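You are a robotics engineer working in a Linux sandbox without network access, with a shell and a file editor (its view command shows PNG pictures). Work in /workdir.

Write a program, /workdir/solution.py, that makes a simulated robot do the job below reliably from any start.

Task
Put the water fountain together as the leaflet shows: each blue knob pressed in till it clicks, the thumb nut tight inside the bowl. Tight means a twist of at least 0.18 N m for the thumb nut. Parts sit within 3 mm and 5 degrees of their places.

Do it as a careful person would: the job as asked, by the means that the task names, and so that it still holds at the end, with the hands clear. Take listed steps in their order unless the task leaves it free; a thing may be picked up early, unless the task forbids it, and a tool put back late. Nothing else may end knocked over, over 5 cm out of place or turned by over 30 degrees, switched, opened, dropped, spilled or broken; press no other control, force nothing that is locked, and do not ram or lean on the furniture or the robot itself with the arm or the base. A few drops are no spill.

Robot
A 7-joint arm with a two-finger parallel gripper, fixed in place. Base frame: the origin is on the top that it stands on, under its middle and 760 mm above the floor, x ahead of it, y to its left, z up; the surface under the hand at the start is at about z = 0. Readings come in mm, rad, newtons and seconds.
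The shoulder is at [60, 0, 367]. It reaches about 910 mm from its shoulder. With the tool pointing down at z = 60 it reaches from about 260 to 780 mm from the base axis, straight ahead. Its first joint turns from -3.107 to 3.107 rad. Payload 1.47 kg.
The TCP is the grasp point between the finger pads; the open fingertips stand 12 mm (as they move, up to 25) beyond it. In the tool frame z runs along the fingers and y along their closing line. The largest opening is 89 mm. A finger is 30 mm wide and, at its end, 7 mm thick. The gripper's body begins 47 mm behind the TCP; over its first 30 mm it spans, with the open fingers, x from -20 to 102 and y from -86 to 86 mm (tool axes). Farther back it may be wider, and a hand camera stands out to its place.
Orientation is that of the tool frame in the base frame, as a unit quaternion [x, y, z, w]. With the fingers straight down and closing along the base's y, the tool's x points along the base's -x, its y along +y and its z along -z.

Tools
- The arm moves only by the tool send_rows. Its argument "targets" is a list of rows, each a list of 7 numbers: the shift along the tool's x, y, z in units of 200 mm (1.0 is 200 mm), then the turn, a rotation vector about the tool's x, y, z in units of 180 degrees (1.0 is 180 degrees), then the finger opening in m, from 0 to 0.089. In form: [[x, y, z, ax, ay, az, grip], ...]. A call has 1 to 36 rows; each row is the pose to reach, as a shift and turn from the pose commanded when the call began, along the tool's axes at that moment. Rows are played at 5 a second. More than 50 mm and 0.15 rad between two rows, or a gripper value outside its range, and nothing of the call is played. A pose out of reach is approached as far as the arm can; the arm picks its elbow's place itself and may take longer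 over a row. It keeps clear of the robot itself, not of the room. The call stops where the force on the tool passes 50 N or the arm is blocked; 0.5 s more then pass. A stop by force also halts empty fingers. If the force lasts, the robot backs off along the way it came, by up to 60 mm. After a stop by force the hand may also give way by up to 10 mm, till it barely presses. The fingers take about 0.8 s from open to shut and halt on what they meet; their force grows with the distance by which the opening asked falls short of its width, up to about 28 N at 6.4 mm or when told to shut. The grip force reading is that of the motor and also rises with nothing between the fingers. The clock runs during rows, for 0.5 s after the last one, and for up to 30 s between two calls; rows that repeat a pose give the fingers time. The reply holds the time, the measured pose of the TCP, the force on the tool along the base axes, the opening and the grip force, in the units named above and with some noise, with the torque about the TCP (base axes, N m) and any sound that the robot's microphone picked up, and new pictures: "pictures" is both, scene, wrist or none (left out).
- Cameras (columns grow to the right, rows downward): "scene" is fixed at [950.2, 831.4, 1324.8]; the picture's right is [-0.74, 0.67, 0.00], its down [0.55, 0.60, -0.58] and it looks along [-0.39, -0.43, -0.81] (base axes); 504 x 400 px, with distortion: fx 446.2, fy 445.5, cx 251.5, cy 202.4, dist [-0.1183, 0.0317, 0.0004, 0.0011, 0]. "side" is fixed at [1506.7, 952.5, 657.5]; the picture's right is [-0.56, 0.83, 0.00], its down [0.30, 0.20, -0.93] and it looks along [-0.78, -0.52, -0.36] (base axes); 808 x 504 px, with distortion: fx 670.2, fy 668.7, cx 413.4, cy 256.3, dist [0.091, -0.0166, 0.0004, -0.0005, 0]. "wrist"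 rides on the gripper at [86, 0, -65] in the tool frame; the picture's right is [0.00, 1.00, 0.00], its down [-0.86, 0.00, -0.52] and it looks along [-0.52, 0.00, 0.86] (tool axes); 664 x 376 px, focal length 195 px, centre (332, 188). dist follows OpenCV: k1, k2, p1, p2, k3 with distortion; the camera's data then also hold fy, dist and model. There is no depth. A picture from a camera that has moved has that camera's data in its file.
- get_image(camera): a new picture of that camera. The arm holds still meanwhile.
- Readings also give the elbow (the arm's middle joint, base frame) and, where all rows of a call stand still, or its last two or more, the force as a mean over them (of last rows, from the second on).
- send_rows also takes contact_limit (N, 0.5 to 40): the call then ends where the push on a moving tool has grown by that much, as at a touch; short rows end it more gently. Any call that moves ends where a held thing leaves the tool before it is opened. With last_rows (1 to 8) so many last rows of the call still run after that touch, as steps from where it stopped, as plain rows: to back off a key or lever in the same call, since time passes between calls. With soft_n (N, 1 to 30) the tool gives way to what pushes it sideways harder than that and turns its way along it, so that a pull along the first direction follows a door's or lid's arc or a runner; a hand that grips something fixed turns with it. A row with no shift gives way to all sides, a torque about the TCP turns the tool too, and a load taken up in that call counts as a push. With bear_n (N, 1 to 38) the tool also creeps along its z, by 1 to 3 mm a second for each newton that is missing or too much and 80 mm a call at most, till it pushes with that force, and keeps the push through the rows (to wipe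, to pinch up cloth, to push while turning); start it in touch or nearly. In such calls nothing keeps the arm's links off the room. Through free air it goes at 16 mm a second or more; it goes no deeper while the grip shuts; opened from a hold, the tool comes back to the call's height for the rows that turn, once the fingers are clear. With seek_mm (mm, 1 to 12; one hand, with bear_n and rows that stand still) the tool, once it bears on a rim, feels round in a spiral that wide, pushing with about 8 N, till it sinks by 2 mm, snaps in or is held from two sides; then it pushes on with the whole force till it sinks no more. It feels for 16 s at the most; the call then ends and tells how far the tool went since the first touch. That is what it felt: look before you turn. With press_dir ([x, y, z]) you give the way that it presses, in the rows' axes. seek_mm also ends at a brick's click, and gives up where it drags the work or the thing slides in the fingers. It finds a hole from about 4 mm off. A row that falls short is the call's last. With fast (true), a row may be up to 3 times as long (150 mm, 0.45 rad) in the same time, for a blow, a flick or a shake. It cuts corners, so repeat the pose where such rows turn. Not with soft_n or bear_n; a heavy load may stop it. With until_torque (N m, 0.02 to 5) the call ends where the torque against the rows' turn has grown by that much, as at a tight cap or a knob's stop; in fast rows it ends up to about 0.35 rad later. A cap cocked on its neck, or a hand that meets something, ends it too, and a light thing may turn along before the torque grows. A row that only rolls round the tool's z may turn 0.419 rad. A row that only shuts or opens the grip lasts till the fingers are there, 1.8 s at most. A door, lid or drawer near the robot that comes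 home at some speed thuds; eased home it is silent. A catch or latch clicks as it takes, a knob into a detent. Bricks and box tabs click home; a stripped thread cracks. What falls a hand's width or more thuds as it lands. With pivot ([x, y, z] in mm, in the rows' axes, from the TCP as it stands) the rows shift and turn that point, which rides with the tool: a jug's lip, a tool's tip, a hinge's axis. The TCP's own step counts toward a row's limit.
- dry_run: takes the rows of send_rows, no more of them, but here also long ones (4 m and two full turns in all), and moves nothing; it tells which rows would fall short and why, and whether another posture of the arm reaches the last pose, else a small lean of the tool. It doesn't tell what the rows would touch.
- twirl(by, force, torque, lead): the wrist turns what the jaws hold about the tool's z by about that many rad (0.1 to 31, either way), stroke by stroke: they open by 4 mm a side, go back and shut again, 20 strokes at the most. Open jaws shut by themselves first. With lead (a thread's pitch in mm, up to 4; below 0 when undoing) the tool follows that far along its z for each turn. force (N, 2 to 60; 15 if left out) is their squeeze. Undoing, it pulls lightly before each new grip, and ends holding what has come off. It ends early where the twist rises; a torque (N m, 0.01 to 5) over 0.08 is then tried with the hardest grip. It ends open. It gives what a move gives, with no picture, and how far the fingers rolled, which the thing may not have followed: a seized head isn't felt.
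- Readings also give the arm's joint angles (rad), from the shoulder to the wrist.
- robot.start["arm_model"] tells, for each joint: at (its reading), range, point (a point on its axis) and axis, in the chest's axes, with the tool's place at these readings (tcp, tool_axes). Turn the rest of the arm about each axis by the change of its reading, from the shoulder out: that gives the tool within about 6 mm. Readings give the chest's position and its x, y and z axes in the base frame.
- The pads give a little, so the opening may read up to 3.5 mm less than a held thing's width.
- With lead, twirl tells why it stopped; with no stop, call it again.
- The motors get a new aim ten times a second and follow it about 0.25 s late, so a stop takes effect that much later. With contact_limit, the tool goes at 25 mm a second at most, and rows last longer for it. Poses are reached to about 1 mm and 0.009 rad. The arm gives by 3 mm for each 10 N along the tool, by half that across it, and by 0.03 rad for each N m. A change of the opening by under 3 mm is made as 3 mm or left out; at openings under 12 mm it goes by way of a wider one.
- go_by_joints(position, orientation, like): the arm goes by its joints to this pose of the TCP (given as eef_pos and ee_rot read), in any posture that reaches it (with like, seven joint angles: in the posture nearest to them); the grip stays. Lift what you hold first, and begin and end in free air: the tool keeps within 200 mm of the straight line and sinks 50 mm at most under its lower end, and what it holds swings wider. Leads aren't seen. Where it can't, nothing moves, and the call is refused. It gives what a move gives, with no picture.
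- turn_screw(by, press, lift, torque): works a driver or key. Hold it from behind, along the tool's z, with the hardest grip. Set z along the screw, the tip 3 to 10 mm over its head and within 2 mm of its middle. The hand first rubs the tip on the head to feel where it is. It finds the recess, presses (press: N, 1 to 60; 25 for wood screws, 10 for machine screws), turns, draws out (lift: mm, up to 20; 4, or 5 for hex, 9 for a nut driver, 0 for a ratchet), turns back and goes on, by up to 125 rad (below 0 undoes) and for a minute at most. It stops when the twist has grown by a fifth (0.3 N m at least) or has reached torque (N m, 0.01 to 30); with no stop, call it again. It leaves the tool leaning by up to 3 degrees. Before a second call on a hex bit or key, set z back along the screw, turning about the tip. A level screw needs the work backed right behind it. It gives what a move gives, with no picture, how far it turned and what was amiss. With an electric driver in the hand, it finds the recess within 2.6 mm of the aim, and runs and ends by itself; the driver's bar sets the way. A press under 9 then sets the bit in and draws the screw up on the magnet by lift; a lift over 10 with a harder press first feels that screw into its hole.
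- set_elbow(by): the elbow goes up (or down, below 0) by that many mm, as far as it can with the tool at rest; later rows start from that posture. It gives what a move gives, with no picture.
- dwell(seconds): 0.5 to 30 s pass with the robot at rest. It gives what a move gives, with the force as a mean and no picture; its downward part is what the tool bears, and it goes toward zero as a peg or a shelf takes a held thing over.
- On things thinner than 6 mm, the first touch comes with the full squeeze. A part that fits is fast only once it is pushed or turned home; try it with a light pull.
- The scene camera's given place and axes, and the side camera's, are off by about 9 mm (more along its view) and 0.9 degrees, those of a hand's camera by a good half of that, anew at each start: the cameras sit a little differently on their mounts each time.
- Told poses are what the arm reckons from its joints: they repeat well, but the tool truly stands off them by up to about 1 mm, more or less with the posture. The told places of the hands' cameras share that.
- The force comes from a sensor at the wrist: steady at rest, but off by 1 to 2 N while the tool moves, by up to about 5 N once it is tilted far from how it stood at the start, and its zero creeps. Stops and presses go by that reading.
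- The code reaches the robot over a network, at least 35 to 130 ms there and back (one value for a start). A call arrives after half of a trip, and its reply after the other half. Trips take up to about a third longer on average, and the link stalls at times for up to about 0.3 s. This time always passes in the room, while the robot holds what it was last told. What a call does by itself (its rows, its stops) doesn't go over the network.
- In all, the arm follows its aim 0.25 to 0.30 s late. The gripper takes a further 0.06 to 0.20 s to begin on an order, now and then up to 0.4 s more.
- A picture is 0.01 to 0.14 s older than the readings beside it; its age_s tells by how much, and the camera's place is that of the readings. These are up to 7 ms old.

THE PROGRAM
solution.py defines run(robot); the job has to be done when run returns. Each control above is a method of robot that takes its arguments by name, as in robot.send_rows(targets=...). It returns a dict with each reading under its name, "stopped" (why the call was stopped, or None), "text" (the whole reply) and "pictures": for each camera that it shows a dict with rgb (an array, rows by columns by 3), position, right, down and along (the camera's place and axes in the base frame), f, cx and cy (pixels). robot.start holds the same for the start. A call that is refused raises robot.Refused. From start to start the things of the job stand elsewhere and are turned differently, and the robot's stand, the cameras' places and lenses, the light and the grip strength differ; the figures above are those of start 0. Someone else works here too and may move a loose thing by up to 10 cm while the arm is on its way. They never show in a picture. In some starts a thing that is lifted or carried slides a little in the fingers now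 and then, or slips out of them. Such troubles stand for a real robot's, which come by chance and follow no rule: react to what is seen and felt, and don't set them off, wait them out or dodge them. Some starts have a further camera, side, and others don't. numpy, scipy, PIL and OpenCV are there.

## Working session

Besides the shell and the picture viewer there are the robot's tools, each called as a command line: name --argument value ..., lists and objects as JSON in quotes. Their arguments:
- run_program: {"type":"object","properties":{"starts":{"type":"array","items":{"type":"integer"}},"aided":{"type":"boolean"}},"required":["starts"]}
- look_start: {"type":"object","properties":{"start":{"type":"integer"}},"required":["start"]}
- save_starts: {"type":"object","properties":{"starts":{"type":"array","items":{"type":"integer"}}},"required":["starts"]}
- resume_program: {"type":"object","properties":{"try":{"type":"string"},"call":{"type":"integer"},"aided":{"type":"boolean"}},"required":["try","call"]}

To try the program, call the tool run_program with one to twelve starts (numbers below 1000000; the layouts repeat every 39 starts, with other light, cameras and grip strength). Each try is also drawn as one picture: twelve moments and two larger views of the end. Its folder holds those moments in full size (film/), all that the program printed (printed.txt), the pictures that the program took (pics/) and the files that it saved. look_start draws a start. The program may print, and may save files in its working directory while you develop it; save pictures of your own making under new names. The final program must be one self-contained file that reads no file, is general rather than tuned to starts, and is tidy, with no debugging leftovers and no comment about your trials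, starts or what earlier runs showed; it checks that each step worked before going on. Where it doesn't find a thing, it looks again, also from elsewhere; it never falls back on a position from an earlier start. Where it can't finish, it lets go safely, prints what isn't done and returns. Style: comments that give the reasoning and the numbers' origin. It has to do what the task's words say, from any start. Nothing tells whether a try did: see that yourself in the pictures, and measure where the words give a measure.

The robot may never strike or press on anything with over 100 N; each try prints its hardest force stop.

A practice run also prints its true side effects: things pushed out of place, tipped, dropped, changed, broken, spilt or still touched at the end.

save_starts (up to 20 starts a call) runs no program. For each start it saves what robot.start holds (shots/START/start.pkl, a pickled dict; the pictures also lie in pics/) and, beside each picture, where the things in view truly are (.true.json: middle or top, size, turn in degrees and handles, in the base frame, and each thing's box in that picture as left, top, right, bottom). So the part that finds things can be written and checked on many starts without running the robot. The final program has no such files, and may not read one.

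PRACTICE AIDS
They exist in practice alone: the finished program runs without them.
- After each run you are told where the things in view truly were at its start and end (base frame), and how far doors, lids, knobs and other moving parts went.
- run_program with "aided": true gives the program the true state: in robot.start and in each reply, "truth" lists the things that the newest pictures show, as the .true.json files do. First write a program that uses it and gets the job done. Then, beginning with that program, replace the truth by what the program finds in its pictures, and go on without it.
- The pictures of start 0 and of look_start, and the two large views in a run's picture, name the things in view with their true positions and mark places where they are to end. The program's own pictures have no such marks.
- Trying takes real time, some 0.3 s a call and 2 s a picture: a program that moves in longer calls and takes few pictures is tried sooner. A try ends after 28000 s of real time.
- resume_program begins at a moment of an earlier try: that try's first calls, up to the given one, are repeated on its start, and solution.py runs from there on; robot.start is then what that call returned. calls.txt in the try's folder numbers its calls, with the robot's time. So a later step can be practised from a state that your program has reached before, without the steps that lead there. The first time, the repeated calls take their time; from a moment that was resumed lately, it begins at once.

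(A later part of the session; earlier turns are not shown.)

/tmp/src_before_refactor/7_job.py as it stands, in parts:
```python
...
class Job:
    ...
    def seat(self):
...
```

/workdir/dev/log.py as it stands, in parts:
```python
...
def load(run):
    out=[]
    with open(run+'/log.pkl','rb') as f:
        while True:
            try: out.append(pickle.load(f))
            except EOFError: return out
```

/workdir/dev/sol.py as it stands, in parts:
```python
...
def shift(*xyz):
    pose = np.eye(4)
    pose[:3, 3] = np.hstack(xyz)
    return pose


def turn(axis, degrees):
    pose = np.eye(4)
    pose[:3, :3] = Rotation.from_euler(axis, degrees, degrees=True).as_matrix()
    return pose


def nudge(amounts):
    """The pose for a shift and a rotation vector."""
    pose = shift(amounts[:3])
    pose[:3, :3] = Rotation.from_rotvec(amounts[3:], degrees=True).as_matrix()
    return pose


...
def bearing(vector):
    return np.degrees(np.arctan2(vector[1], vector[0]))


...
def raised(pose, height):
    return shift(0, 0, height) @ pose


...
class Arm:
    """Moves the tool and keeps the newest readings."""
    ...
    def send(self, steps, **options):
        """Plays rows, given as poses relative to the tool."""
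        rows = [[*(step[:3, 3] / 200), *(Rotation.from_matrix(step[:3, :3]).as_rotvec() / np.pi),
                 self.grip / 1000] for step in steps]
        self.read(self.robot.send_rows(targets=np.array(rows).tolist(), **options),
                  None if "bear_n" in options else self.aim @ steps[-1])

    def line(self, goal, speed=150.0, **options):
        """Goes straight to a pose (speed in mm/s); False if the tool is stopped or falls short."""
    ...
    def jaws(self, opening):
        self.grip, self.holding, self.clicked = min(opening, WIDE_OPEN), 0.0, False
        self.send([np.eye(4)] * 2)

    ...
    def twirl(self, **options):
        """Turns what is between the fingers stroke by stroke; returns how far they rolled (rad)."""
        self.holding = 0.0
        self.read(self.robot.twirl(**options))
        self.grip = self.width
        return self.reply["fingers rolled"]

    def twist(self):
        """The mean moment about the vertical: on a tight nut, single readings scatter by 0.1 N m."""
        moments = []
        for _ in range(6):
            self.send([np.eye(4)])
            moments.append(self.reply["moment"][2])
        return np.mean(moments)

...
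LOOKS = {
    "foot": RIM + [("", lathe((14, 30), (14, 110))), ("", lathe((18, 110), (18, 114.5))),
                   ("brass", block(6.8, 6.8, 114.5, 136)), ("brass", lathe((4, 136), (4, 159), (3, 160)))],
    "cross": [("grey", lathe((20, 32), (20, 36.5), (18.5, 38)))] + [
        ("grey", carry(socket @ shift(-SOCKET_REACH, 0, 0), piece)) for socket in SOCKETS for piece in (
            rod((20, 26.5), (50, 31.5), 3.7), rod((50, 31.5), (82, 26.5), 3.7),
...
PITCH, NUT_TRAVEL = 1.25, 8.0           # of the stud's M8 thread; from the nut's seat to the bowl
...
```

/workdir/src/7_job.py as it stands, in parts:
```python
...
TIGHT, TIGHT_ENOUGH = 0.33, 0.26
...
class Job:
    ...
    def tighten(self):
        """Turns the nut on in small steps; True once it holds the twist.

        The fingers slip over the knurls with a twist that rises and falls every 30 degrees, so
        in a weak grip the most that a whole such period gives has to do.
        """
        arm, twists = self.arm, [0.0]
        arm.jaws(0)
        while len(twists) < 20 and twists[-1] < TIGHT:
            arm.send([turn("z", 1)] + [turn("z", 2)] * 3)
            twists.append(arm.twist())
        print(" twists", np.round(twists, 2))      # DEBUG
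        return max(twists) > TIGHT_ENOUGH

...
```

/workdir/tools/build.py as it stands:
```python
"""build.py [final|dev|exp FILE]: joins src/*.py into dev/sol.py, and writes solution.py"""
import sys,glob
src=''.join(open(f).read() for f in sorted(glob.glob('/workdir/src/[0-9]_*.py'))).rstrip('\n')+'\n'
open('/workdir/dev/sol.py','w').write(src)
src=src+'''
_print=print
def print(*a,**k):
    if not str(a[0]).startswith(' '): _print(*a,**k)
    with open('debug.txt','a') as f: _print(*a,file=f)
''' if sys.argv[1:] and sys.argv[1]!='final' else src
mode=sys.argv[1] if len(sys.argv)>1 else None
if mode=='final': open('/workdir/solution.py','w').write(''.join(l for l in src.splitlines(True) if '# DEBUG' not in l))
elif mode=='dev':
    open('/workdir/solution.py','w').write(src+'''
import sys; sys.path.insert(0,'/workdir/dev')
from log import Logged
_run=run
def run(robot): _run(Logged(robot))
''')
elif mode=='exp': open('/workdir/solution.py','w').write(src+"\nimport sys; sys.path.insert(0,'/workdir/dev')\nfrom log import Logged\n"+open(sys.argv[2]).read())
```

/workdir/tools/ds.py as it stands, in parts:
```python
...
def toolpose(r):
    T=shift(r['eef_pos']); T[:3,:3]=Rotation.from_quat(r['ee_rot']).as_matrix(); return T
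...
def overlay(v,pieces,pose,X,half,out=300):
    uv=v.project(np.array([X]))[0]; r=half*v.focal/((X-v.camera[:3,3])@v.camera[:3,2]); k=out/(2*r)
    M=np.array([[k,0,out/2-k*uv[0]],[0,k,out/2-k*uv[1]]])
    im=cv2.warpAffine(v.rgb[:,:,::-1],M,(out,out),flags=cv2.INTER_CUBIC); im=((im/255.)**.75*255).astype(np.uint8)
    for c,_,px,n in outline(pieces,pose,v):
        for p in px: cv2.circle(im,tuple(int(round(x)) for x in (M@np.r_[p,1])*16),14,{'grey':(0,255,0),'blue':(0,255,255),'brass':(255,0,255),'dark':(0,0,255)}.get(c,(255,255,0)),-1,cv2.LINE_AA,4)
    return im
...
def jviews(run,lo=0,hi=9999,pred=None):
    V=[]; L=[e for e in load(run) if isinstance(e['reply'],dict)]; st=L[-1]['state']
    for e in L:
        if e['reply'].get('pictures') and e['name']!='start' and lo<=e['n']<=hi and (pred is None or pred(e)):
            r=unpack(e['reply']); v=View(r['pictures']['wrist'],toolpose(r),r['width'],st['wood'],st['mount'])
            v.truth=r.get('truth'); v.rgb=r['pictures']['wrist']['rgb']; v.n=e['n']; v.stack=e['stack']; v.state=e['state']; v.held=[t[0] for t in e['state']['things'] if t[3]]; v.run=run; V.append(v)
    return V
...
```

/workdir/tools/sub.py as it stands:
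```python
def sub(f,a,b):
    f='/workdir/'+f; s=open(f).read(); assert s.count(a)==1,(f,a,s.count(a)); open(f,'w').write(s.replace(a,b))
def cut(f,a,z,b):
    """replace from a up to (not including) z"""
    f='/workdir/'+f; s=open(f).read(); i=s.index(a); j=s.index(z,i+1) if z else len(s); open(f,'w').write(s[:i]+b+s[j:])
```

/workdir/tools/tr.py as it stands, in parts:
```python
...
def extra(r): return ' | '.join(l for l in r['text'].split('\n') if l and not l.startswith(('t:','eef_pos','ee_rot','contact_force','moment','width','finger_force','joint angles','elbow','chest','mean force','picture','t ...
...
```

run_program --starts '[312,313,314,316,317,318]' --aided true

```text
start 312: the program ran to its end; ended at 983 s after 457 calls; force stops 0; side effects: none; picture: runs/031_start312/film.png
truly, at the start (base frame, mm): fountain foot middle [387.0, 197.0, 80.0], turned 84.0 degrees; tap cross middle [453.0, -10.0, 19.0], turned 145.0 degrees; cork washer middle [429.0, -339.0, 4.0], turned 143.0 degrees; glass bowl middle [245.0, -130.0, 38.0], turned 90.0 degrees; ice sieve middle [381.0, 531.0, 16.0], turned 94.0 degrees; domed lid middle [430.0, 362.0, 33.0], turned 90.0 degrees; tap knob middle [258.0, 335.0, 12.0], turned 32.0 degrees; tap knob middle [329.0, 379.0, 12.0], turned 123.0 degrees; tap knob middle [270.0, 382.0, 12.0], turned 82.0 degrees; tap knob middle [269.0, 426.0, 12.0], turned -180.0 degrees; thumb nut middle [337.0, -244.0, 16.0], turned -141.0 degrees
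truly, at the end (base frame, mm): fountain foot middle [387.0, 197.0, 80.0], turned 84.0 degrees; tap cross middle [388.0, 197.0, 118.0], turned 173.0 degrees; cork washer middle [388.0, 198.0, 141.0], turned -136.0 degrees; glass bowl middle [388.0, 198.0, 182.0], turned 68.0 degrees; ice sieve middle [387.0, 198.0, 220.0], turned 58.0 degrees; domed lid middle [386.0, 197.0, 248.0], turned 102.0 degrees; tap knob middle [296.0, 208.0, 142.0], turned 68.0 degrees; tap knob middle [479.0, 187.0, 142.0], turned -7.0 degrees; tap knob middle [377.0, 106.0, 142.0], turned 8.0 degrees; tap knob middle [398.0, 289.0, 142.0], turned 97.0 degrees; thumb nut middle [387.0, 197.0, 174.0], turned -116.0 degrees
The fountain is put together.

start 313: the program ran to its end; ended at 902 s after 405 calls; force stops 0; side effects: none; picture: runs/031_start313/film.png
truly, at the start (base frame, mm): fountain foot middle [292.0, 8.0, 80.0], turned 90.0 degrees; tap cross middle [343.0, -207.0, 19.0], turned 141.0 degrees; cork washer middle [188.0, -515.0, 4.0], turned 113.0 degrees; glass bowl middle [145.0, -330.0, 38.0], turned 90.0 degrees; ice sieve middle [271.0, 325.0, 16.0], turned 92.0 degrees; domed lid middle [330.0, 162.0, 33.0], turned 90.0 degrees; tap knob middle [155.0, 504.0, 12.0], turned 172.0 degrees; tap knob middle [232.0, 199.0, 12.0], turned 147.0 degrees; tap knob middle [231.0, 437.0, 12.0], turned 71.0 degrees; tap knob middle [164.0, 166.0, 12.0], turned 110.0 degrees; thumb nut middle [320.0, -491.0, 16.0], turned -111.0 degrees; knob holder middle [160.0, 340.0, 10.0], turned 180.0 degrees; leaflet middle [-56.0, 481.0, 133.0], turned 71.0 degrees
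truly, at the end (base frame, mm): fountain foot middle [292.0, 8.0, 80.0], turned 90.0 degrees; tap cross middle [292.0, 8.0, 118.0], turned -180.0 degrees; cork washer middle [292.0, 9.0, 141.0], turned -128.0 degrees; glass bowl middle [292.0, 9.0, 182.0], turned 135.0 degrees; ice sieve middle [293.0, 8.0, 220.0], turned 32.0 degrees; domed lid middle [292.0, 8.0, 248.0], turned 75.0 degrees; tap knob middle [384.0, 8.0, 142.0], turned 0.0 degrees; tap knob middle [292.0, 100.0, 142.0], turned 30.0 degrees; tap knob middle [293.0, -84.0, 142.0], turned -59.0 degrees; tap knob middle [200.0, 8.0, 142.0], turned 76.0 degrees; thumb nut middle [292.0, 8.0, 174.0], turned -42.0 degrees
With the knob: a part slipped in the fingers.
The fountain is put together.

start 314: the program ran to its end; ended at 1026 s after 611 calls; force stops 0; side effects: none; picture: runs/031_start314/film.png
truly, at the start (base frame, mm): fountain foot middle [381.0, 150.0, 80.0], turned 94.0 degrees; tap cross middle [424.0, -53.0, 19.0], turned 151.0 degrees; cork washer middle [382.0, -336.0, 4.0], turned -137.0 degrees; glass bowl middle [245.0, -180.0, 38.0], turned 90.0 degrees; ice sieve middle [385.0, 475.0, 16.0], turned 90.0 degrees; domed lid middle [423.0, 323.0, 33.0], turned 94.0 degrees; tap knob middle [296.0, 346.0, 12.0], turned 47.0 degrees; tap knob middle [297.0, 298.0, 12.0], turned -175.0 degrees; tap knob middle [382.0, 591.0, 12.0], turned -15.0 degrees; tap knob middle [329.0, 579.0, 12.0], turned 14.0 degrees; thumb nut middle [232.0, -362.0, 16.0], turned 125.0 degrees; knob holder middle [260.0, 490.0, 10.0], turned 180.0 degrees
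truly, at the end (base frame, mm): fountain foot middle [380.0, 149.0, 80.0], turned 8.0 degrees; tap cross middle [380.0, 148.0, 118.0], turned 98.0 degrees; cork washer middle [380.0, 148.0, 141.0], turned -137.0 degrees; glass bowl middle [380.0, 149.0, 182.0], turned 158.0 degrees; ice sieve middle [380.0, 150.0, 220.0], turned 52.0 degrees; domed lid middle [380.0, 149.0, 248.0], turned 77.0 degrees; tap knob middle [368.0, 240.0, 142.0], turned 7.0 degrees; tap knob middle [392.0, 57.0, 142.0], turned -128.0 degrees; tap knob middle [471.0, 160.0, 142.0], turned -63.0 degrees; tap knob middle [289.0, 136.0, 142.0], turned -111.0 degrees; thumb nut middle [380.0, 149.0, 174.0], turned -115.0 degrees
The fountain is put together.

start 316: the program ran to its end; ended at 987 s after 470 calls; force stops 0; side effects: none; picture: runs/031_start316/film.png
truly, at the start (base frame, mm): fountain foot middle [384.0, 98.0, 80.0], turned 83.0 degrees; tap cross middle [415.0, -100.0, 19.0], turned 135.0 degrees; cork washer middle [335.0, -386.0, 4.0], turned 162.0 degrees; glass bowl middle [267.0, -204.0, 38.0], turned 98.0 degrees; ice sieve middle [385.0, 425.0, 16.0], turned 90.0 degrees; domed lid middle [410.0, 266.0, 33.0], turned 96.0 degrees; tap knob middle [357.0, 564.0, 12.0], turned -2.0 degrees; tap knob middle [283.0, 612.0, 12.0], turned -47.0 degrees; tap knob middle [298.0, 426.0, 12.0], turned 14.0 degrees; tap knob middle [290.0, 223.0, 12.0], turned -22.0 degrees; thumb nut middle [384.0, -295.0, 16.0], turned -140.0 degrees
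truly, at the end (base frame, mm): fountain foot middle [382.0, 99.0, 80.0], turned 85.0 degrees; tap cross middle [383.0, 99.0, 118.0], turned 175.0 degrees; cork washer middle [382.0, 99.0, 141.0], turned -99.0 degrees; glass bowl middle [381.0, 99.0, 182.0], turned -148.0 degrees; ice sieve middle [381.0, 100.0, 220.0], turned 47.0 degrees; domed lid middle [395.0, 110.0, 255.0], turned 98.0 degrees; tap knob middle [391.0, 191.0, 142.0], turned 31.0 degrees; tap knob middle [374.0, 7.0, 142.0], turned -51.0 degrees; tap knob middle [291.0, 108.0, 142.0], turned 69.0 degrees; tap knob middle [474.0, 90.0, 142.0], turned -39.0 degrees; thumb nut middle [382.0, 99.0, 174.0], turned -67.0 degrees
The fountain is put together.

start 317: the program ran to its end; ended at 877 s after 409 calls; force stops 0; side effects: none; picture: runs/031_start317/film.png
truly, at the start (base frame, mm): fountain foot middle [372.0, 200.0, 80.0], turned 89.0 degrees; tap cross middle [498.0, -14.0, 19.0], turned 161.0 degrees; cork washer middle [278.0, -168.0, 4.0], turned 103.0 degrees; glass bowl middle [265.0, -39.0, 38.0], turned 120.0 degrees; ice sieve middle [385.0, 525.0, 16.0], turned 90.0 degrees; domed lid middle [395.0, 367.0, 33.0], turned 95.0 degrees; tap knob middle [284.0, 383.0, 12.0], turned 81.0 degrees; tap knob middle [287.0, 317.0, 12.0], turned 106.0 degrees; tap knob middle [260.0, 568.0, 25.0], turned 90.0 degrees; tap knob middle [295.0, 667.0, 12.0], turned -44.0 degrees; thumb nut middle [256.0, -256.0, 16.0], turned -26.0 degrees; knob holder middle [260.0, 540.0, 10.0], turned -180.0 degrees
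truly, at the end (base frame, mm): fountain foot middle [372.0, 200.0, 80.0], turned 89.0 degrees; tap cross middle [372.0, 200.0, 118.0], turned 179.0 degrees; cork washer middle [372.0, 200.0, 141.0], turned -92.0 degrees; glass bowl middle [372.0, 201.0, 182.0], turned 74.0 degrees; ice sieve middle [372.0, 202.0, 220.0], turned 60.0 degrees; domed lid middle [372.0, 202.0, 248.0], turned 95.0 degrees; tap knob middle [371.0, 108.0, 142.0], turned 1.0 degrees; tap knob middle [280.0, 201.0, 142.0], turned 75.0 degrees; tap knob middle [464.0, 199.0, 142.0], turned 29.0 degrees; tap knob middle [374.0, 292.0, 142.0], turned 59.0 degrees; thumb nut middle [372.0, 200.0, 174.0], turned -33.0 degrees
The fountain is put together.

start 318: the program ran to its end; ended at 812 s after 383 calls; force stops 0; side effects: none; picture: runs/031_start318/film.png
truly, at the start (base frame, mm): fountain foot middle [350.0, 140.0, 80.0], turned 90.0 degrees; tap cross middle [396.0, -71.0, 19.0], turned 134.0 degrees; cork washer middle [312.0, -77.0, 4.0], turned 64.0 degrees; glass bowl middle [195.0, -180.0, 38.0], turned 90.0 degrees; ice sieve middle [323.0, 459.0, 16.0], turned 84.0 degrees; domed lid middle [368.0, 296.0, 33.0], turned 89.0 degrees; tap knob middle [261.0, 320.0, 12.0], turned 99.0 degrees; tap knob middle [352.0, 582.0, 12.0], turned -36.0 degrees; tap knob middle [250.0, 651.0, 12.0], turned -86.0 degrees; tap knob middle [299.0, 621.0, 12.0], turned -36.0 degrees; thumb nut middle [287.0, -300.0, 16.0], turned 66.0 degrees; knob holder middle [210.0, 490.0, 10.0], turned 180.0 degrees
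truly, at the end (base frame, mm): fountain foot middle [350.0, 140.0, 80.0], turned 90.0 degrees; tap cross middle [350.0, 140.0, 118.0], turned 180.0 degrees; cork washer middle [351.0, 140.0, 141.0], turned 4.0 degrees; glass bowl middle [351.0, 141.0, 182.0], turned -105.0 degrees; ice sieve middle [351.0, 140.0, 220.0], turned 54.0 degrees; domed lid middle [350.0, 140.0, 248.0], turned 74.0 degrees; tap knob middle [442.0, 140.0, 142.0], turned -31.0 degrees; tap knob middle [351.0, 232.0, 142.0], turned 30.0 degrees; tap knob middle [258.0, 141.0, 142.0], turned 89.0 degrees; tap knob middle [350.0, 48.0, 142.0], turned -45.0 degrees; thumb nut middle [350.0, 140.0, 174.0], turned -48.0 degrees
The fountain is put together.
```

```bash
cd /workdir; tail -12 runs/031_start316/debug.txt | cut -c1-150; python tools/tr.py runs/031_start316 450 470 lid foot | cut -c1-330; echo; grep twists runs/031_start314/debug.txt -A2 | cut -c1-140
```

```text
 over nut -0.9 2.2 0.53
 twists [0.   0.24 0.32 0.37]
 released 1.7 0.61
 near sieve [0.68 0.59]
 over sieve 12.4 15.0 0.23
 over sieve -0.6 1.9 0.35
 released 1.8 0.36
 near lid [0.57 0.49]
 over lid 4.0 4.9 0.22
 over lid -3.7 -5.1 0.12
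 released -0.6 0.14
The fountain is put together.
450 946s take.line.send {'contact_limit': 6} [409.1 264.7 105.6] F [0.1 0.2 0.5] w 36.9  
451 947s take.look.send  [409.1 264.8 105.9] F [0.2 0.1 0.4] w 36.9  foot[ 1.5  1.  -0. ] t0 y-0.0 lid[1.3 1.1 0.5] t0
452 948s take.line.send  [409.1 264.8 105.8] F [0.2 0.1 0.4] w 36.9  
453 951s take.line.send {'contact_limit': 6} [409.  264.9  71. ] F [0.3 0.1 0.3] w 36.9  
454 952s take.jaws.send  [409.  264.9  71.1] F [0.3 0.1 0.5] w 23.9  
455 954s step.line.send  [409.  264.7 175.7] F [ 0.4  0.  -1. ] w 23.9  
456 956s travel.line.send  [408.9 264.3 266.1] F [ 0.  -0.3 -0.7] w 23.9  
457 958s lower.go.travel  [557.9 254.8 264.1] F [ 0.2  0.1 -0.7] w 23.9  
458 961s lower.go.travel  [383.4  97.  332.1] F [ 0.5 -0.6 -1.1] w 23.9  
459 962s lower.look.send  [383.2  97.  331.7] F [ 0.3 -0.5 -0.7] w 23.9  foot[ 1.5  1.  -0. ] t0 y-0.0 *lid[ 1.7  1.  -0.3] t0
460 966s lower.line.send {'contact_limit': 4} [382.9  97.4 291.3] F [-1.  -0.1  0.6] w 23.9 stopped in row 17: the force on the tool changed by as much as was asked; the commanded pose now lies on the row's line, as far along as the tool got 
461 968s settle.press.send {'bear_n': 4} [382.5  97.5 290.9] F [-1.7 -0.2  2.5] w 23.9  
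462 969s arrived.look.send  [382.5  97.5 290.9] F [-1.8 -0.1  2.7] w 23.9  foot[ 1.5  1.  -0. ] t0 y-0.0 *lid[ 2.3  0.5 -0.5] t1
463 978s settle.press.send {'bear_n': 8, 'seek_mm': 3} [377.9 101.2 283.2] F [ 0.  -0.9  6.7] w 23.6 the tool went since the first touch: [-4.5, 3.7, -7.1] | stopped in row 10: it sank and bears again, or is held from two sides; the commanded pose is now the measured one 
464 979s arrived.look.send  [378.  101.3 283.2] F [ 0.3 -0.3  1. ] w 23.6  foot[-0.5  2.  -0. ] t0 y2.0 *lid[17.7  8.2 10.2] t13
465 980s release.jaws.send  [378.  101.3 283.2] F [ 0.5 -0.   0.5] w 36.5  
466 982s release.line.send  [378.  101.5 313.5] F [ 0.3 -0.1  0.4] w 36.5  
467 982s fasten.look.send  [378.  101.6 313.2] F [ 0.3 -0.1  0.5] w 36.5  foot[-0.5  2.  -0. ] t0 y2.0 lid[12.5 13.   6.5] t13
468 984s fasten.line.send  [377.5 101.3 333. ] F [ 0.6 -0.1  0.2] w 36.5  
469 985s let_go.jaws.send  [377.5 101.3 333. ] F [ 0.5 -0.   0.2] w 44.5  
470 987s let_go.line.send  [377.1 101.4 379.5] F [0.6 0.1 0.2] w 44.5  

 twists [ 0.    0.09  0.08  0.08  0.06 -0.01  0.02 -0.08 -0.   -0.02  0.07 -0.05
  0.08 -0.02 -0.02 -0.02  0.1  -0.   -0.01 -0.02]
 twists [ 0.    0.13  0.14  0.11  0.09  0.06  0.06 -0.04  0.1   0.16  0.26  0.23
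  0.25  0.22  0.22  0.16  0.17  0.16  0.22  0.17]
 released -0.2 0.8
```

```bash
cd /workdir; python - <<'E'
import sys; sys.path.insert(0,'/workdir/tools')
from tr import *
L=[e for e in load('runs/031_start314') if isinstance(e['reply'],dict)]
last=None
for e in L:
    r=e['reply']
    if e['name']=='twirl' or ('fasten' in e['stack'] and r.get('pictures') and 250<e['n']<570) or (e['stack'][-2:]==['jaws','send'] and 'tighten' in e['stack']):
        print(e['n'],e['name'],f"{r['t']:.0f}",np.round(r['eef_pos'],1),r['contact_force'],r['moment'],r['width'],r['finger_force'],extra(r)[:260],[(t['name'][:9],t['centre'][2],t['yaw']) for t in r.get('truth') or [] if t['name'] in('fountain foot','thumb nut')] if r.get('pictures') else '')
E
for k in washer bowl nut sieve lid; do echo $k; for f in runs/02[5-9]*/debug.txt runs/03*/debug.txt; do grep -A4 "over $k" $f | grep released | head -1 | awk '{printf "%s/%s ", $2,$3}'; done; echo; done | cut -c1-560; grep -h -A1 "over lid" runs/02[5-9]*/debug.txt runs/03*/debug.txt | grep "over lid" | awk '{printf "%s ", $3}'
```

```text
287 send_rows 524 [380.7 150.2 211.3] [-3.2, 1.2, 2.8] [-0.01, -0.06, -0.01] 30.0 28.4  [('fountain ', 80.0, 94.0), ('thumb nut', 182.0, -12.0)]
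288 twirl 566 [380.8 150.1 208.7] [-0.2, -0.3, 0.2] [0.05, -0.04, 0.01] 44.9 0.0 fingers rolled: 12.566 | strokes: 5 
289 twirl 626 [380.1 149.4 206.8] [-0.5, -0.1, 0.1] [0.03, -0.09, 0.0] 45.1 0.0 fingers rolled: 12.566 | strokes: 6 
290 twirl 680 [380.8 149.7 203.4] [-0.2, -0.2, 0.1] [0.04, -0.05, 0.01] 44.9 0.0 fingers rolled: 12.566 | strokes: 6 
291 twirl 692 [381.  149.8 203.2] [-0.1, -0.3, 0.0] [0.05, -0.02, 0.01] 44.9 0.1 fingers rolled: 0.175 | strokes: 2 | stopped: the twist at the wrist rose to the torque asked for 
292 send_rows 694 [381.  149.8 203.2] [-0.1, 0.2, -0.1] [0.1, -0.03, 0.17] 30.0 28.2  
426 twirl 826 [380.6 149.5 199.1] [-0.5, -0.2, 0.2] [0.04, -0.09, 0.0] 43.7 0.0 fingers rolled: 1.047 | strokes: 3 | stopped: the twist at the wrist rose to the torque asked for 
427 send_rows 827 [380.6 149.5 199.2] [-0.8, -0.7, 0.8] [0.05, 0.02, -0.04] 29.5 27.8  
563 send_rows 948 [380.5 150.  228.9] [-0.3, -0.1, 0.0] [0.03, -0.05, 0.01] 43.2 0.2  [('fountain ', 80.0, 8.0), ('thumb nut', 174.0, -115.0)]
washer
-0.5/0.45 -1.5/0.39 -0.9/0.43 -1.0/0.45 -2.4/0.43 -0.8/0.41 -0.3/0.45 -0.0/0.43 -0.7/0.49 -0.6/0.43 -0.9/0.41 -0.6/0.55 -0.7/0.44 0.5/0.48 -1.0/0.41 -0.6/0.46 -1.3/0.5 -1.1/0.47 -0.2/0.4 -1.0/0.37 -0.1/0.51 -0.5/0.41 -0.7/0.48 -0.5/0.48 -0.4/0.53 -0.6/0.48 0.4/0.44 -0.4/0.44 -0.6/0.5 0.0/0.42 -0.9/0.5 -0.7/0.42 -0.2/0.5 -0.3/0.42 0.0/0.44 0.3/0.44 -1.1/0.46 
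bowl
-0.5/0.32 -0.1/0.37 0.6/0.4 0.7/0.33 -1.1/0.26 0.4/0.31 -0.2/0.16 0.9/0.2 -0.1/0.31 0.6/0.42 -0.6/0.45 -0.4/0.39 0.8/0.29 0.6/0.17 1.0/0.44 -0.4/0.28 -0.6/0.18 0.4/0.38 0.2/0.39 0.0/0.45 -0.2/0.37 0.5/0.28 -0.3/0.41 0.4/0.47 -0.1/0.44 0.8/0.44 0.3/0.3 0.3/0.33 0.7/0.29 0.6/0.32 0.3/0.17 0.3/0.25 0.5/0.15 0.4/0.41 0.6/0.39 1.3/0.22 0.1/0.34 
nut
1.6/0.68 0.1/0.58 0.2/0.71 1.0/0.76 -2.4/0.67 -1.5/0.72 0.6/0.74 1.2/0.6 0.0/0.57 1.9/0.57 0.6/0.68 0.2/0.76 0.9/0.62 1.2/0.68 0.2/0.67 1.2/0.65 -0.7/0.72 0.7/0.55 0.8/0.57 0.1/0.56 0.9/0.62 0.2/0.51 1.1/0.66 1.1/0.64 1.1/0.71 1.3/0.57 2.0/0.62 0.7/0.57 0.3/0.65 2.1/0.6 0.8/0.67 -0.7/0.62 0.9/0.73 1.7/0.61 1.7/0.62 0.5/0.62 
sieve
1.6/0.32 1.3/0.35 1.6/0.38 1.6/0.29 1.2/0.23 4.9/0.14 1.3/0.3 1.9/0.25 1.0/0.32 1.5/0.36 1.7/0.34 1.0/0.4 1.7/0.39 1.6/0.34 1.9/0.34 1.3/0.37 0.6/0.35 1.8/0.29 2.3/0.32 1.9/0.32 1.5/0.4 2.9/0.38 0.9/0.39 1.3/0.38 1.6/0.43 2.1/0.34 1.6/0.31 1.5/0.34 1.4/0.35 1.7/0.45 1.2/0.35 1.1/0.39 1.6/0.32 2.0/0.3 1.8/0.36 1.6/0.41 1.3/0.35 
lid
0.0/0.23 0.9/0.29 0.4/0.25 0.5/0.28 6.8/0.25 1.8/0.17 0.8/0.3 1.3/0.18 -1.2/0.27 0.8/0.27 1.1/0.31 0.9/0.23 0.3/0.28 0.5/0.18 1.0/0.32 1.1/0.25 1.2/0.2 1.4/0.22 0.3/0.26 2.0/0.26 0.8/0.24 1.8/0.18 -0.2/0.27 0.2/0.34 0.6/0.32 1.2/0.32 0.4/0.32 0.2/0.26 0.1/0.25 1.2/0.21 0.6/0.24 0.2/0.25 1.5/0.29 1.2/0.23 -0.6/0.14 1.3/0.32 -0.6/0.27 
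3.6 -2.4 -0.3 9.8 5.2 5.3 0.3 0.1 5.2 6.5 1.2 0.3 -0.1 -1.0 0.2 -0.3 1.9 -0.2 0.1 -0.4 0.5 -0.6 -0.4 1.5 3.7 -3.4 -0.0 -0.7 -0.5 -1.6 -0.4 0.2 0.3 -0.4 -0.1 -1.0 3.6 -0.3 -0.2 -0.1 -1.7 4.0 -3.7 0.1 -0.3 
```

```bash
cd /workdir; python - <<'E'
import sys; sys.path.insert(0,'/workdir/tools')
from tr import *
def show(run):
    L=[e for e in load(run) if isinstance(e['reply'],dict)]
    out=[]
    for e in L:
        r=e['reply']
        if e['name']=='twirl': print(' '.join(out)); out=[]; print('TWIRL',e['n'],np.round(r['eef_pos'][2],1),round(bearing(toolpose(r)[:3,0])),extra(r)[:90])
        elif 'tighten' in e['stack']:
            if 'twist' not in e['stack']: out.append(f"\n  y{bearing(toolpose(r)[:3,0]):.0f} w{r['width']} f{r['contact_force'][2]}:")
            out.append(f"{r['moment'][2]:.2f}")
    print(' '.join(out))
show('runs/031_start314'); show('runs/031_start316')
E
for f in runs/02[5-9]*/debug.txt runs/03*/debug.txt; do grep -A1 twists $f | grep -v "released\|--" | tr -d '\n' | sed 's/twists//g; s/  */ /g; s/0\.//g' ; done
```

```text
TWIRL 288 208.7 -157 fingers rolled: 12.566 | strokes: 5

TWIRL 289 206.8 23 fingers rolled: 12.566 | strokes: 6

TWIRL 290 203.4 23 fingers rolled: 12.566 | strokes: 6

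TWIRL 291 203.2 9 fingers rolled: 0.175 | strokes: 2 | stopped: the twist at the wrist rose to the torque as

  y9 w30.0 f-0.1: 0.17 
  y7 w30.0 f0.1: 0.16 0.33 -0.06 0.00 0.20 0.17 -0.08 
  y5 w30.0 f0.4: 0.27 0.12 0.31 -0.01 -0.02 0.20 -0.10 
  y3 w30.0 f0.1: 0.27 0.03 0.13 0.07 0.19 -0.11 0.18 
  y1 w29.5 f-0.1: 0.12 0.14 0.14 -0.09 0.16 -0.14 0.12 
  y-1 w29.5 f-3.0: 0.18 0.19 0.21 -0.05 -0.06 -0.17 -0.18 
  y-3 w29.5 f-3.4: 0.22 0.18 -0.16 -0.02 0.16 0.03 -0.09 
  y-5 w29.3 f-3.2: 0.21 -0.17 -0.08 0.15 -0.02 -0.19 -0.19 
  y-7 w29.3 f-3.8: 0.24 0.21 0.00 -0.07 -0.13 -0.08 0.07 
  y-9 w28.8 f-3.3: 0.13 0.03 -0.01 0.06 0.02 -0.15 -0.05 
  y-11 w28.8 f-3.4: 0.26 0.11 0.01 0.14 0.19 -0.03 -0.01 
  y-13 w28.8 f-4.3: 0.07 0.10 -0.16 -0.13 -0.15 0.13 -0.09 
  y-15 w28.8 f-3.1: -0.02 0.14 0.14 -0.10 0.11 0.04 0.12 
  y-17 w28.8 f-2.7: 0.21 -0.02 0.09 0.12 -0.10 -0.09 -0.10 
  y-19 w28.8 f-4.6: 0.23 0.21 -0.01 -0.02 -0.12 -0.06 -0.09 
  y-21 w28.8 f-3.4: 0.12 0.07 0.06 -0.09 0.10 -0.14 -0.12 
  y-23 w28.8 f-4.3: -0.01 0.18 0.03 0.15 0.19 -0.03 0.11 
  y-25 w28.8 f-2.8: 0.00 -0.09 0.04 -0.04 -0.02 -0.04 0.14 
  y-27 w28.8 f-3.9: -0.07 -0.01 0.05 -0.01 0.01 -0.05 -0.06 
  y-29 w28.8 f-2.8: 0.10 0.03 -0.06 0.11 -0.06 -0.08 -0.03
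TWIRL 426 199.1 -96 fingers rolled: 1.047 | strokes: 3 | stopped: the twist at the wrist rose to the torque as

  y-96 w29.5 f0.8: -0.04 
  y-97 w29.5 f1.3: 0.28 0.15 0.30 0.04 0.15 0.10 0.07 
  y-99 w29.5 f0.3: 0.32 0.31 0.12 0.17 0.04 0.12 0.11 
  y-101 w29.5 f0.3: 0.39 0.34 0.03 0.15 0.09 -0.02 0.06 
  y-103 w29.5 f-0.1: 0.35 0.18 0.21 0.16 -0.03 0.10 -0.08 
  y-105 w29.5 f0.2: 0.26 0.23 0.09 0.09 -0.05 0.06 -0.08 
  y-107 w29.3 f0.3: 0.23 0.06 0.04 0.08 0.13 -0.08 0.11 
  y-110 w29.3 f-0.2: -0.03 0.07 0.02 -0.08 -0.08 -0.02 -0.13 
  y-111 w28.8 f0.1: 0.22 0.04 0.22 0.19 0.16 0.04 -0.03 
  y-113 w28.8 f0.5: 0.42 0.25 0.32 -0.01 0.19 0.03 0.21 
  y-115 w28.8 f0.0: 0.41 0.26 0.26 0.33 0.20 0.28 0.26 
  y-117 w28.8 f-0.2: 0.44 0.26 0.40 0.10 0.31 -0.01 0.30 
  y-119 w29.3 f0.1: 0.52 0.55 0.30 0.39 0.00 0.02 0.24 
  y-121 w29.3 f0.1: 0.32 0.29 0.42 0.03 0.35 0.28 -0.03 
  y-123 w29.3 f0.3: 0.44 0.05 0.36 0.28 0.03 0.32 0.26 
  y-125 w29.3 f0.3: 0.42 0.32 0.19 0.22 -0.02 0.00 0.22 
  y-127 w29.3 f0.1: 0.49 0.10 0.32 0.22 0.10 0.29 0.01 
  y-130 w29.3 f0.0: 0.25 0.12 0.22 0.08 0.27 -0.01 0.29 
  y-131 w29.3 f0.1: 0.09 0.37 0.30 0.03 0.28 0.04 0.28 
  y-133 w29.3 f-0.1: 0.06 0.11 0.22 0.08 0.29 0.22 0.09

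TWIRL 392 207.2 23 fingers rolled: 12.566 | strokes: 6

TWIRL 393 204.3 22 fingers rolled: 12.566 | strokes: 6

TWIRL 394 201.4 22 fingers rolled: 12.566 | strokes: 6

TWIRL 395 201.3 10 fingers rolled: 0.017 | strokes: 2 | stopped: the twist at the wrist rose to the torque as

  y9 w28.9 f0.8: 0.10 
  y8 w28.9 f0.8: 0.35 0.16 0.11 0.37 0.28 0.26 0.23 
  y6 w29.3 f0.7: 0.45 0.43 0.47 0.15 0.36 0.28 0.26 
  y4 w29.3 f0.6: 0.58 0.40 0.55 0.53 0.41 0.29 0.05
 [ 09 18 13 17 13 22 34] [  21 21 14 13 -02 05 17 24 28 34] [ 26 3 32 4 ] [ 26 41] [ 3 41] [ 36] [ 52] [ 31 36] [ 12 15 19 19 28 21 32 27 31 37] [  22 3 2 14 23 16 07 - -07 08 04 33] [ 28 35] [ 28 38] [ 28 36] [ 22 28 25 46] [ 27 3 36] [ 27 3 31 33] [ 35] [ 2 21 28 25 38] [  24 2  14 -02 09 26 22 28 42] [  22 19 19 12 17 12 -06 -03 05 17 25 34] [ 13 18 1 04 14 17 19 25 36] [  26 18 11 04 04 -02 -04 13 23 29 34] [ 27 25 35] [ 21 28 3 33] [ 16 25 22 28 3 29 37] [ 18 13 01 12 17 25 32 31 42] [ 19 25 19 36] [  1 23 13 1 -02 - 2 01 17 19 32 28 38] [ 29 34] [ 24 26 25 39] [ 27 32 37] [ 08 09 17 28 41] [ 41] [  09 08 08 06 -01 02 -08 - -02 07 -05 08 -02 -02 -02 1 - -01 -02] [  13 14 11 09 06 06 -04 1 16 26 23 25 22 22 16 17 16 22 17] [ 24 32 37] [ 08 13 24 27 3 36] [ 24 23 24 33 44]
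```

```bash
cd /workdir; cat > dev/exp_nut.py <<'E'

def run(robot):
    arm=Arm(robot); arm.grip=0.0
    def see(tag):
        arm.send([np.eye(4)],pictures='wrist')
        print(tag,arm.pose[2,3].round(1),round(bearing(arm.pose[:3,0])),[(t['name'][:5],t['centre'][2],t['yaw']) for t in arm.reply['truth'] if t['name'] in('fountain foot','thumb nut','tap cross')])
    see('start')
    for k in range(4):
        r=arm.twirl(by=4*np.pi,force=20,torque=0.25,lead=PITCH); s=arm.stopped
        see(f'twirl {r} {bool(s)}')
        if s: break
    arm.jaws(0)
    for k in range(5):
        tw=[]
        for _ in range(4):
            arm.send([turn("z", 1)] + [turn("z", 2)] * 3); tw.append(round(float(arm.twist()),2))
        see(f'{tw}')
    r=arm.twirl(by=4*np.pi,force=20,torque=0.25,lead=PITCH); see(f'twirl {r}')
    arm.jaws(0)
    for k in range(5):
        tw=[]
        for _ in range(4):
            arm.send([turn("z", 1)] + [turn("z", 2)] * 3); tw.append(round(float(arm.twist()),2))
        see(f'{tw}')
    arm.jaws(45)
E
python tools/build.py exp dev/exp_nut.py; grep -n "twirl" runs/031_start314/calls.txt | head -3 | cut -c1-150
```

```text
288:288 565.7 s twirl
289:289 625.9 s twirl
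290:290 679.7 s twirl
```

resume_program --try "031_start314" --call 287 --aided true

```text
start 314: the program ran to its end; ended at 968 s after 304 calls; force stops 0; side effects: none; picture: runs/032_start314/film.png
truly, at the start (base frame, mm): fountain foot middle [381.0, 150.0, 80.0], turned 94.0 degrees; tap cross middle [424.0, -53.0, 19.0], turned 151.0 degrees; cork washer middle [382.0, -336.0, 4.0], turned -137.0 degrees; glass bowl middle [245.0, -180.0, 38.0], turned 90.0 degrees; ice sieve middle [385.0, 475.0, 16.0], turned 90.0 degrees; domed lid middle [423.0, 323.0, 33.0], turned 94.0 degrees; tap knob middle [296.0, 346.0, 12.0], turned 47.0 degrees; tap knob middle [297.0, 298.0, 12.0], turned -175.0 degrees; tap knob middle [382.0, 591.0, 12.0], turned -15.0 degrees; tap knob middle [329.0, 579.0, 12.0], turned 14.0 degrees; thumb nut middle [232.0, -362.0, 16.0], turned 125.0 degrees; knob holder middle [260.0, 490.0, 10.0], turned 180.0 degrees
truly, at the end (base frame, mm): fountain foot middle [381.0, 148.0, 80.0], turned 62.0 degrees; tap cross middle [381.0, 148.0, 118.0], turned 152.0 degrees; cork washer middle [381.0, 147.0, 141.0], turned -83.0 degrees; glass bowl middle [380.0, 148.0, 182.0], turned -148.0 degrees; ice sieve middle [385.0, 475.0, 16.0], turned 90.0 degrees; domed lid middle [423.0, 323.0, 33.0], turned 94.0 degrees; tap knob middle [300.0, 191.0, 142.0], turned 62.0 degrees; tap knob middle [462.0, 104.0, 142.0], turned -73.0 degrees; tap knob middle [424.0, 229.0, 142.0], turned -9.0 degrees; tap knob middle [338.0, 66.0, 142.0], turned -57.0 degrees; thumb nut middle [381.0, 148.0, 174.0], turned -62.0 degrees; knob holder middle [260.0, 490.0, 10.0], turned 180.0 degrees
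start 211.1 19 [('fount', 80.0, 94.0), ('tap c', 118.0, -176.0), ('thumb', 182.0, -12.0)]
twirl 12.566 False 209.3 -157 [('fount', 80.0, 94.0), ('tap c', 118.0, -176.0), ('thumb', 179.0, -8.0)]
twirl 12.566 False 205.6 23 [('fount', 80.0, 94.0), ('tap c', 118.0, -176.0), ('thumb', 177.0, -8.0)]
twirl 12.566 False 203.8 23 [('fount', 80.0, 94.0), ('tap c', 118.0, -176.0), ('thumb', 174.0, -8.0)]
twirl 0.017 True 204.3 12 [('fount', 80.0, 94.0), ('tap c', 118.0, -176.0), ('thumb', 174.0, -22.0)]
[0.05, 0.1, 0.1, 0.14] 204.2 4 [('fount', 80.0, 94.0), ('tap c', 118.0, -176.0), ('thumb', 174.0, -25.0)]
[0.06, 0.04, -0.06, -0.08] 204.0 -4 [('fount', 80.0, 94.0), ('tap c', 118.0, -176.0), ('thumb', 174.0, -25.0)]
[-0.14, -0.01, 0.18, 0.2] 204.0 -12 [('fount', 80.0, 94.0), ('tap c', 118.0, -176.0), ('thumb', 174.0, -25.0)]
[0.24, 0.26, 0.37, 0.14] 204.0 -20 [('fount', 80.0, 93.0), ('tap c', 118.0, -177.0), ('thumb', 174.0, -30.0)]
[0.24, 0.18, 0.12, 0.27] 204.0 -28 [('fount', 80.0, 92.0), ('tap c', 118.0, -179.0), ('thumb', 174.0, -32.0)]
twirl 0.157 204.0 -49 [('fount', 80.0, 91.0), ('tap c', 118.0, -179.0), ('thumb', 174.0, -32.0)]
[0.18, 0.27, 0.28, 0.2] 203.7 -56 [('fount', 80.0, 90.0), ('tap c', 118.0, 180.0), ('thumb', 174.0, -34.0)]
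[0.32, 0.15, 0.05, 0.07] 203.0 -65 [('fount', 80.0, 85.0), ('tap c', 118.0, 175.0), ('thumb', 174.0, -39.0)]
[-0.01, -0.01, 0.04, 0.03] 202.8 -72 [('fount', 80.0, 78.0), ('tap c', 118.0, 167.0), ('thumb', 174.0, -47.0)]
[-0.03, 0.01, 0.02, -0.01] 202.9 -81 [('fount', 80.0, 70.0), ('tap c', 118.0, 159.0), ('thumb', 174.0, -55.0)]
[0.04, 0.02, 0.0, 0.0] 203.1 -88 [('fount', 80.0, 62.0), ('tap c', 118.0, 152.0), ('thumb', 174.0, -62.0)]
```

```bash
cd /workdir; cat > dev/exp_nut.py <<'E'

def run(robot):
    arm=Arm(robot); arm.grip=0.0
    def see(tag):
        arm.send([np.eye(4)],pictures='wrist')
        T={t['name']:t['yaw'] for t in arm.reply['truth']}
        print(tag,arm.pose[2,3].round(1),round(bearing(arm.pose[:3,0])),arm.force[2],T['fountain foot'],T['thumb nut'])
    for k in range(4):
        r=arm.twirl(by=4*np.pi,force=20,torque=0.25,lead=PITCH); s=arm.stopped
        if s: break
    see('twirled')
    for again in range(2):
        arm.jaws(0); arm.line(raised(arm.aim,-3))
        see('down')
        for k in range(5):
            tw=[]
            for _ in range(4):
                arm.send([shift(0,0,0.1)@turn("z", 1)] + [shift(0,0,0.2)@turn("z", 2)] * 3); tw.append(round(float(arm.twist()),2))
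            see(f'{tw}')
        arm.jaws(45); arm.line(raised(arm.aim,7)@turn('z',-40))
E
python tools/build.py exp dev/exp_nut.py
```

```text
(no output)
```

resume_program --try "031_start314" --call 287 --aided true

```text
start 314: the program ran to its end; ended at 958 s after 305 calls; force stops 0; side effects: none; picture: runs/033_start314/film.png
truly, at the start (base frame, mm): fountain foot middle [381.0, 150.0, 80.0], turned 94.0 degrees; tap cross middle [424.0, -53.0, 19.0], turned 151.0 degrees; cork washer middle [382.0, -336.0, 4.0], turned -137.0 degrees; glass bowl middle [245.0, -180.0, 38.0], turned 90.0 degrees; ice sieve middle [385.0, 475.0, 16.0], turned 90.0 degrees; domed lid middle [423.0, 323.0, 33.0], turned 94.0 degrees; tap knob middle [296.0, 346.0, 12.0], turned 47.0 degrees; tap knob middle [297.0, 298.0, 12.0], turned -175.0 degrees; tap knob middle [382.0, 591.0, 12.0], turned -15.0 degrees; tap knob middle [329.0, 579.0, 12.0], turned 14.0 degrees; thumb nut middle [232.0, -362.0, 16.0], turned 125.0 degrees; knob holder middle [260.0, 490.0, 10.0], turned 180.0 degrees
truly, at the end (base frame, mm): fountain foot middle [380.0, 150.0, 80.0], turned 94.0 degrees; tap cross middle [380.0, 150.0, 118.0], turned -177.0 degrees; cork washer middle [381.0, 150.0, 141.0], turned -52.0 degrees; glass bowl middle [379.0, 150.0, 182.0], turned -117.0 degrees; ice sieve middle [385.0, 475.0, 16.0], turned 90.0 degrees; domed lid middle [423.0, 323.0, 33.0], turned 94.0 degrees; tap knob middle [288.0, 145.0, 142.0], turned 92.0 degrees; tap knob middle [472.0, 155.0, 142.0], turned -42.0 degrees; tap knob middle [376.0, 242.0, 142.0], turned 22.0 degrees; tap knob middle [385.0, 58.0, 142.0], turned -26.0 degrees; thumb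 nut middle [380.0, 150.0, 174.0], turned -30.0 degrees; knob holder middle [260.0, 490.0, 10.0], turned 180.0 degrees
twirled 205.1 9 0.21 94.0 -20.0
down 205.0 9 7.72 94.0 -20.0
[0.06, 0.09, -0.01, 0.11] 204.2 1 6.07 94.0 -21.0
[0.03, -0.12, 0.06, 0.12] 204.0 -7 8.18 94.0 -22.0
[0.13, 0.29, 0.37, 0.37] 203.3 -14 8.25 94.0 -26.0
[0.38, 0.36, 0.3, 0.24] 202.0 -22 5.89 94.0 -27.0
[0.17, 0.32, 0.14, 0.19] 201.4 -31 7.97 94.0 -27.0
down 205.2 9 7.67 94.0 -27.0
[0.23, 0.19, 0.21, 0.11] 204.7 1 5.48 94.0 -28.0
[0.09, 0.04, 0.07, -0.04] 203.7 -7 5.04 94.0 -28.0
[0.02, 0.01, 0.15, 0.24] 202.3 -15 4.67 94.0 -28.0
[0.3, 0.42, 0.36, 0.28] 201.6 -22 5.8 94.0 -29.0
[0.2, 0.24, 0.18, 0.2] 201.2 -31 5.94 94.0 -30.0
```

```bash
cd /workdir; cat > /tmp/e.py <<'E'
import sys; sys.path.insert(0,'tools')
from sub import *
sub('src/7_job.py','''        in a weak grip the most that a whole such period gives has to do.
        """
        arm, twists = self.arm, [0.0]
        arm.jaws(0)
        while len(twists) < 20 and twists[-1] < TIGHT:
            arm.send([turn("z", 1)] + [turn("z", 2)] * 3)
            twists.append(arm.twist())
''','''        in a weak grip the most that a whole such period gives has to do. The hand bears down
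        with about 7 N (the arm gives 0.3 mm to a newton), or the foot would creep round too.
        """
        arm, twists, start = self.arm, [0.0], self.arm.aim
        arm.jaws(0)
        arm.line(raised(start, -2.5))
        while len(twists) < 20 and twists[-1] < TIGHT:
            arm.send([nudge([0, 0, 0.1 * part, 0, 0, part]) for part in (1, 2, 2, 2)])
            twists.append(arm.twist())
        arm.jaws(self.grasp.opening)
        arm.line(start)
''')
E
python /tmp/e.py; cat > /tmp/a.py <<'E'
import sys; sys.path.insert(0,'/workdir/tools')
from ds import *
ims=[]
for run,kinds in (('runs/031_start316',3),('runs/031_start317',1),('runs/026_start251',0)):
    if not kinds: continue
    V=jviews(run,pred=lambda e:('fasten' in e['stack']) and any(t[0]=='sieve' and t[2] for t in e['state']['things']))
    for v in V[-kinds:]:
        foot=[t[1] for t in v.state['things'] if t[0]=='foot'][0]; seat=raised(foot,216)
        ims.append(overlay(v,LOOKS['lid'],seat,seat[:3,3]+[0,0,30],75,330))
cv2.imwrite('/tmp/o.png',np.hstack(ims))
# where the lid was against the sieve when it came down, and how it ended
for run in sorted(glob.glob('runs/02[5-9]*')+glob.glob('runs/03[01]*')):
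    L=[e for e in load(run) if isinstance(e['reply'],dict) and e['state'] and e['reply'].get('pictures') and 'lower' in e['stack'] and any(t[0]=='lid' and t[3] for t in e['state']['things'])]
    if not L: continue
    T={t['name']:np.array(t['centre']) for t in L[0]['reply']['truth']}
    o=[l.split()[2] for l in open(run+'/debug.txt') if 'over lid' in l]
    foot=[t[1] for t in L[0]['state']['things'] if t[0]=='foot'][0]
    try: print(run[-3:],(T['domed lid']-T['ice sieve'])[:2],'sv',(T['ice sieve'][:2]-foot[:2,3]).round(1),o[0],end=' | ')
    except KeyError: pass
E
python /tmp/a.py
```

```text
234 [3. 2.] sv [-1.8 -1. ] 3.6 | 237 [-1. -1.] sv [0.1 0.3] -0.3 | 240 [3. 3.] sv [1.  0.3] 9.8 | 241 [ 0. -1.] sv [0.5 0.7] 0.1 | 242 [-7.  0.] sv [-0.1  0.4] 5.2 | 249 [-3. -2.] sv [0.8 2.4] 0.3 | 235 [-1.  0.] sv [0.5 0.1] -0.1 | 250 [0. 0.] sv [-0.6 -0.9] -1.0 | 251 [0. 0.] sv [0.2 0.3] 0.2 | 252 [-1. -1.] sv [0.5 0.6] -0.3 | 253 [0. 1.] sv [0.6 0.2] 1.9 | 255 [-2.  0.] sv [ 0.4 -0.4] -0.2 | 264 [-2. -1.] sv [0.8 0.5] 0.1 | 265 [-1.  0.] sv [1.  0.6] -0.4 | 266 [-1. -1.] sv [0.  0.4] 0.5 | 268 [ 0. -1.] sv [-0.6  0.1] -0.6 | 274 [-3.  1.] sv [ 2.3 -1.2] -0.4 | 267 [0. 0.] sv [ 0.5 -1.2] 1.5 | 269 [2. 1.] sv [-0.3  0.5] 3.7 | 270 [-1.  0.] sv [ 0.6 -0.1] -0.0 | 271 [-1.  0.] sv [ 0.3 -0.4] -0.7 | 272 [-1.  0.] sv [ 0.9 -0.4] -0.5 | 275 [-2. -1.] sv [0.4 1.1] -1.6 | 276 [-1.  1.] sv [ 0.7 -0.1] -0.4 | 295 [-2. -1.] sv [0.6 0.6] 0.2 | 266 [ 0. -1.] sv [-0.8  0.5] 0.3 | 300 [0. 0.] sv [-0.3 -0.7] -0.4 | 301 [-1.  0.] sv [0.6 0.4] -0.1 | 302 [ 0. -1.] sv [-0.5  0.1] -1.0 | 303 [ 0. -1.] sv [0.4 1. ] 3.6 | 304 [ 1. -1.] sv [-0.5  1.4] -0.3 | 312 [-2.  0.] sv [ 0.7 -0.1] -0.2 | 313 [-1.  1.] sv [ 1.1 -0.9] -0.1 | 314 [0. 0.] sv [ 0.5 -0.6] -1.7 | 316 [2. 0.] sv [0.5 1. ] 4.0 | 317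 [0. 0.] sv [ 0.1 -0.3] 0.1 | 318 [-1.  0.] sv [ 0.5 -0.1] -0.3 | 
```

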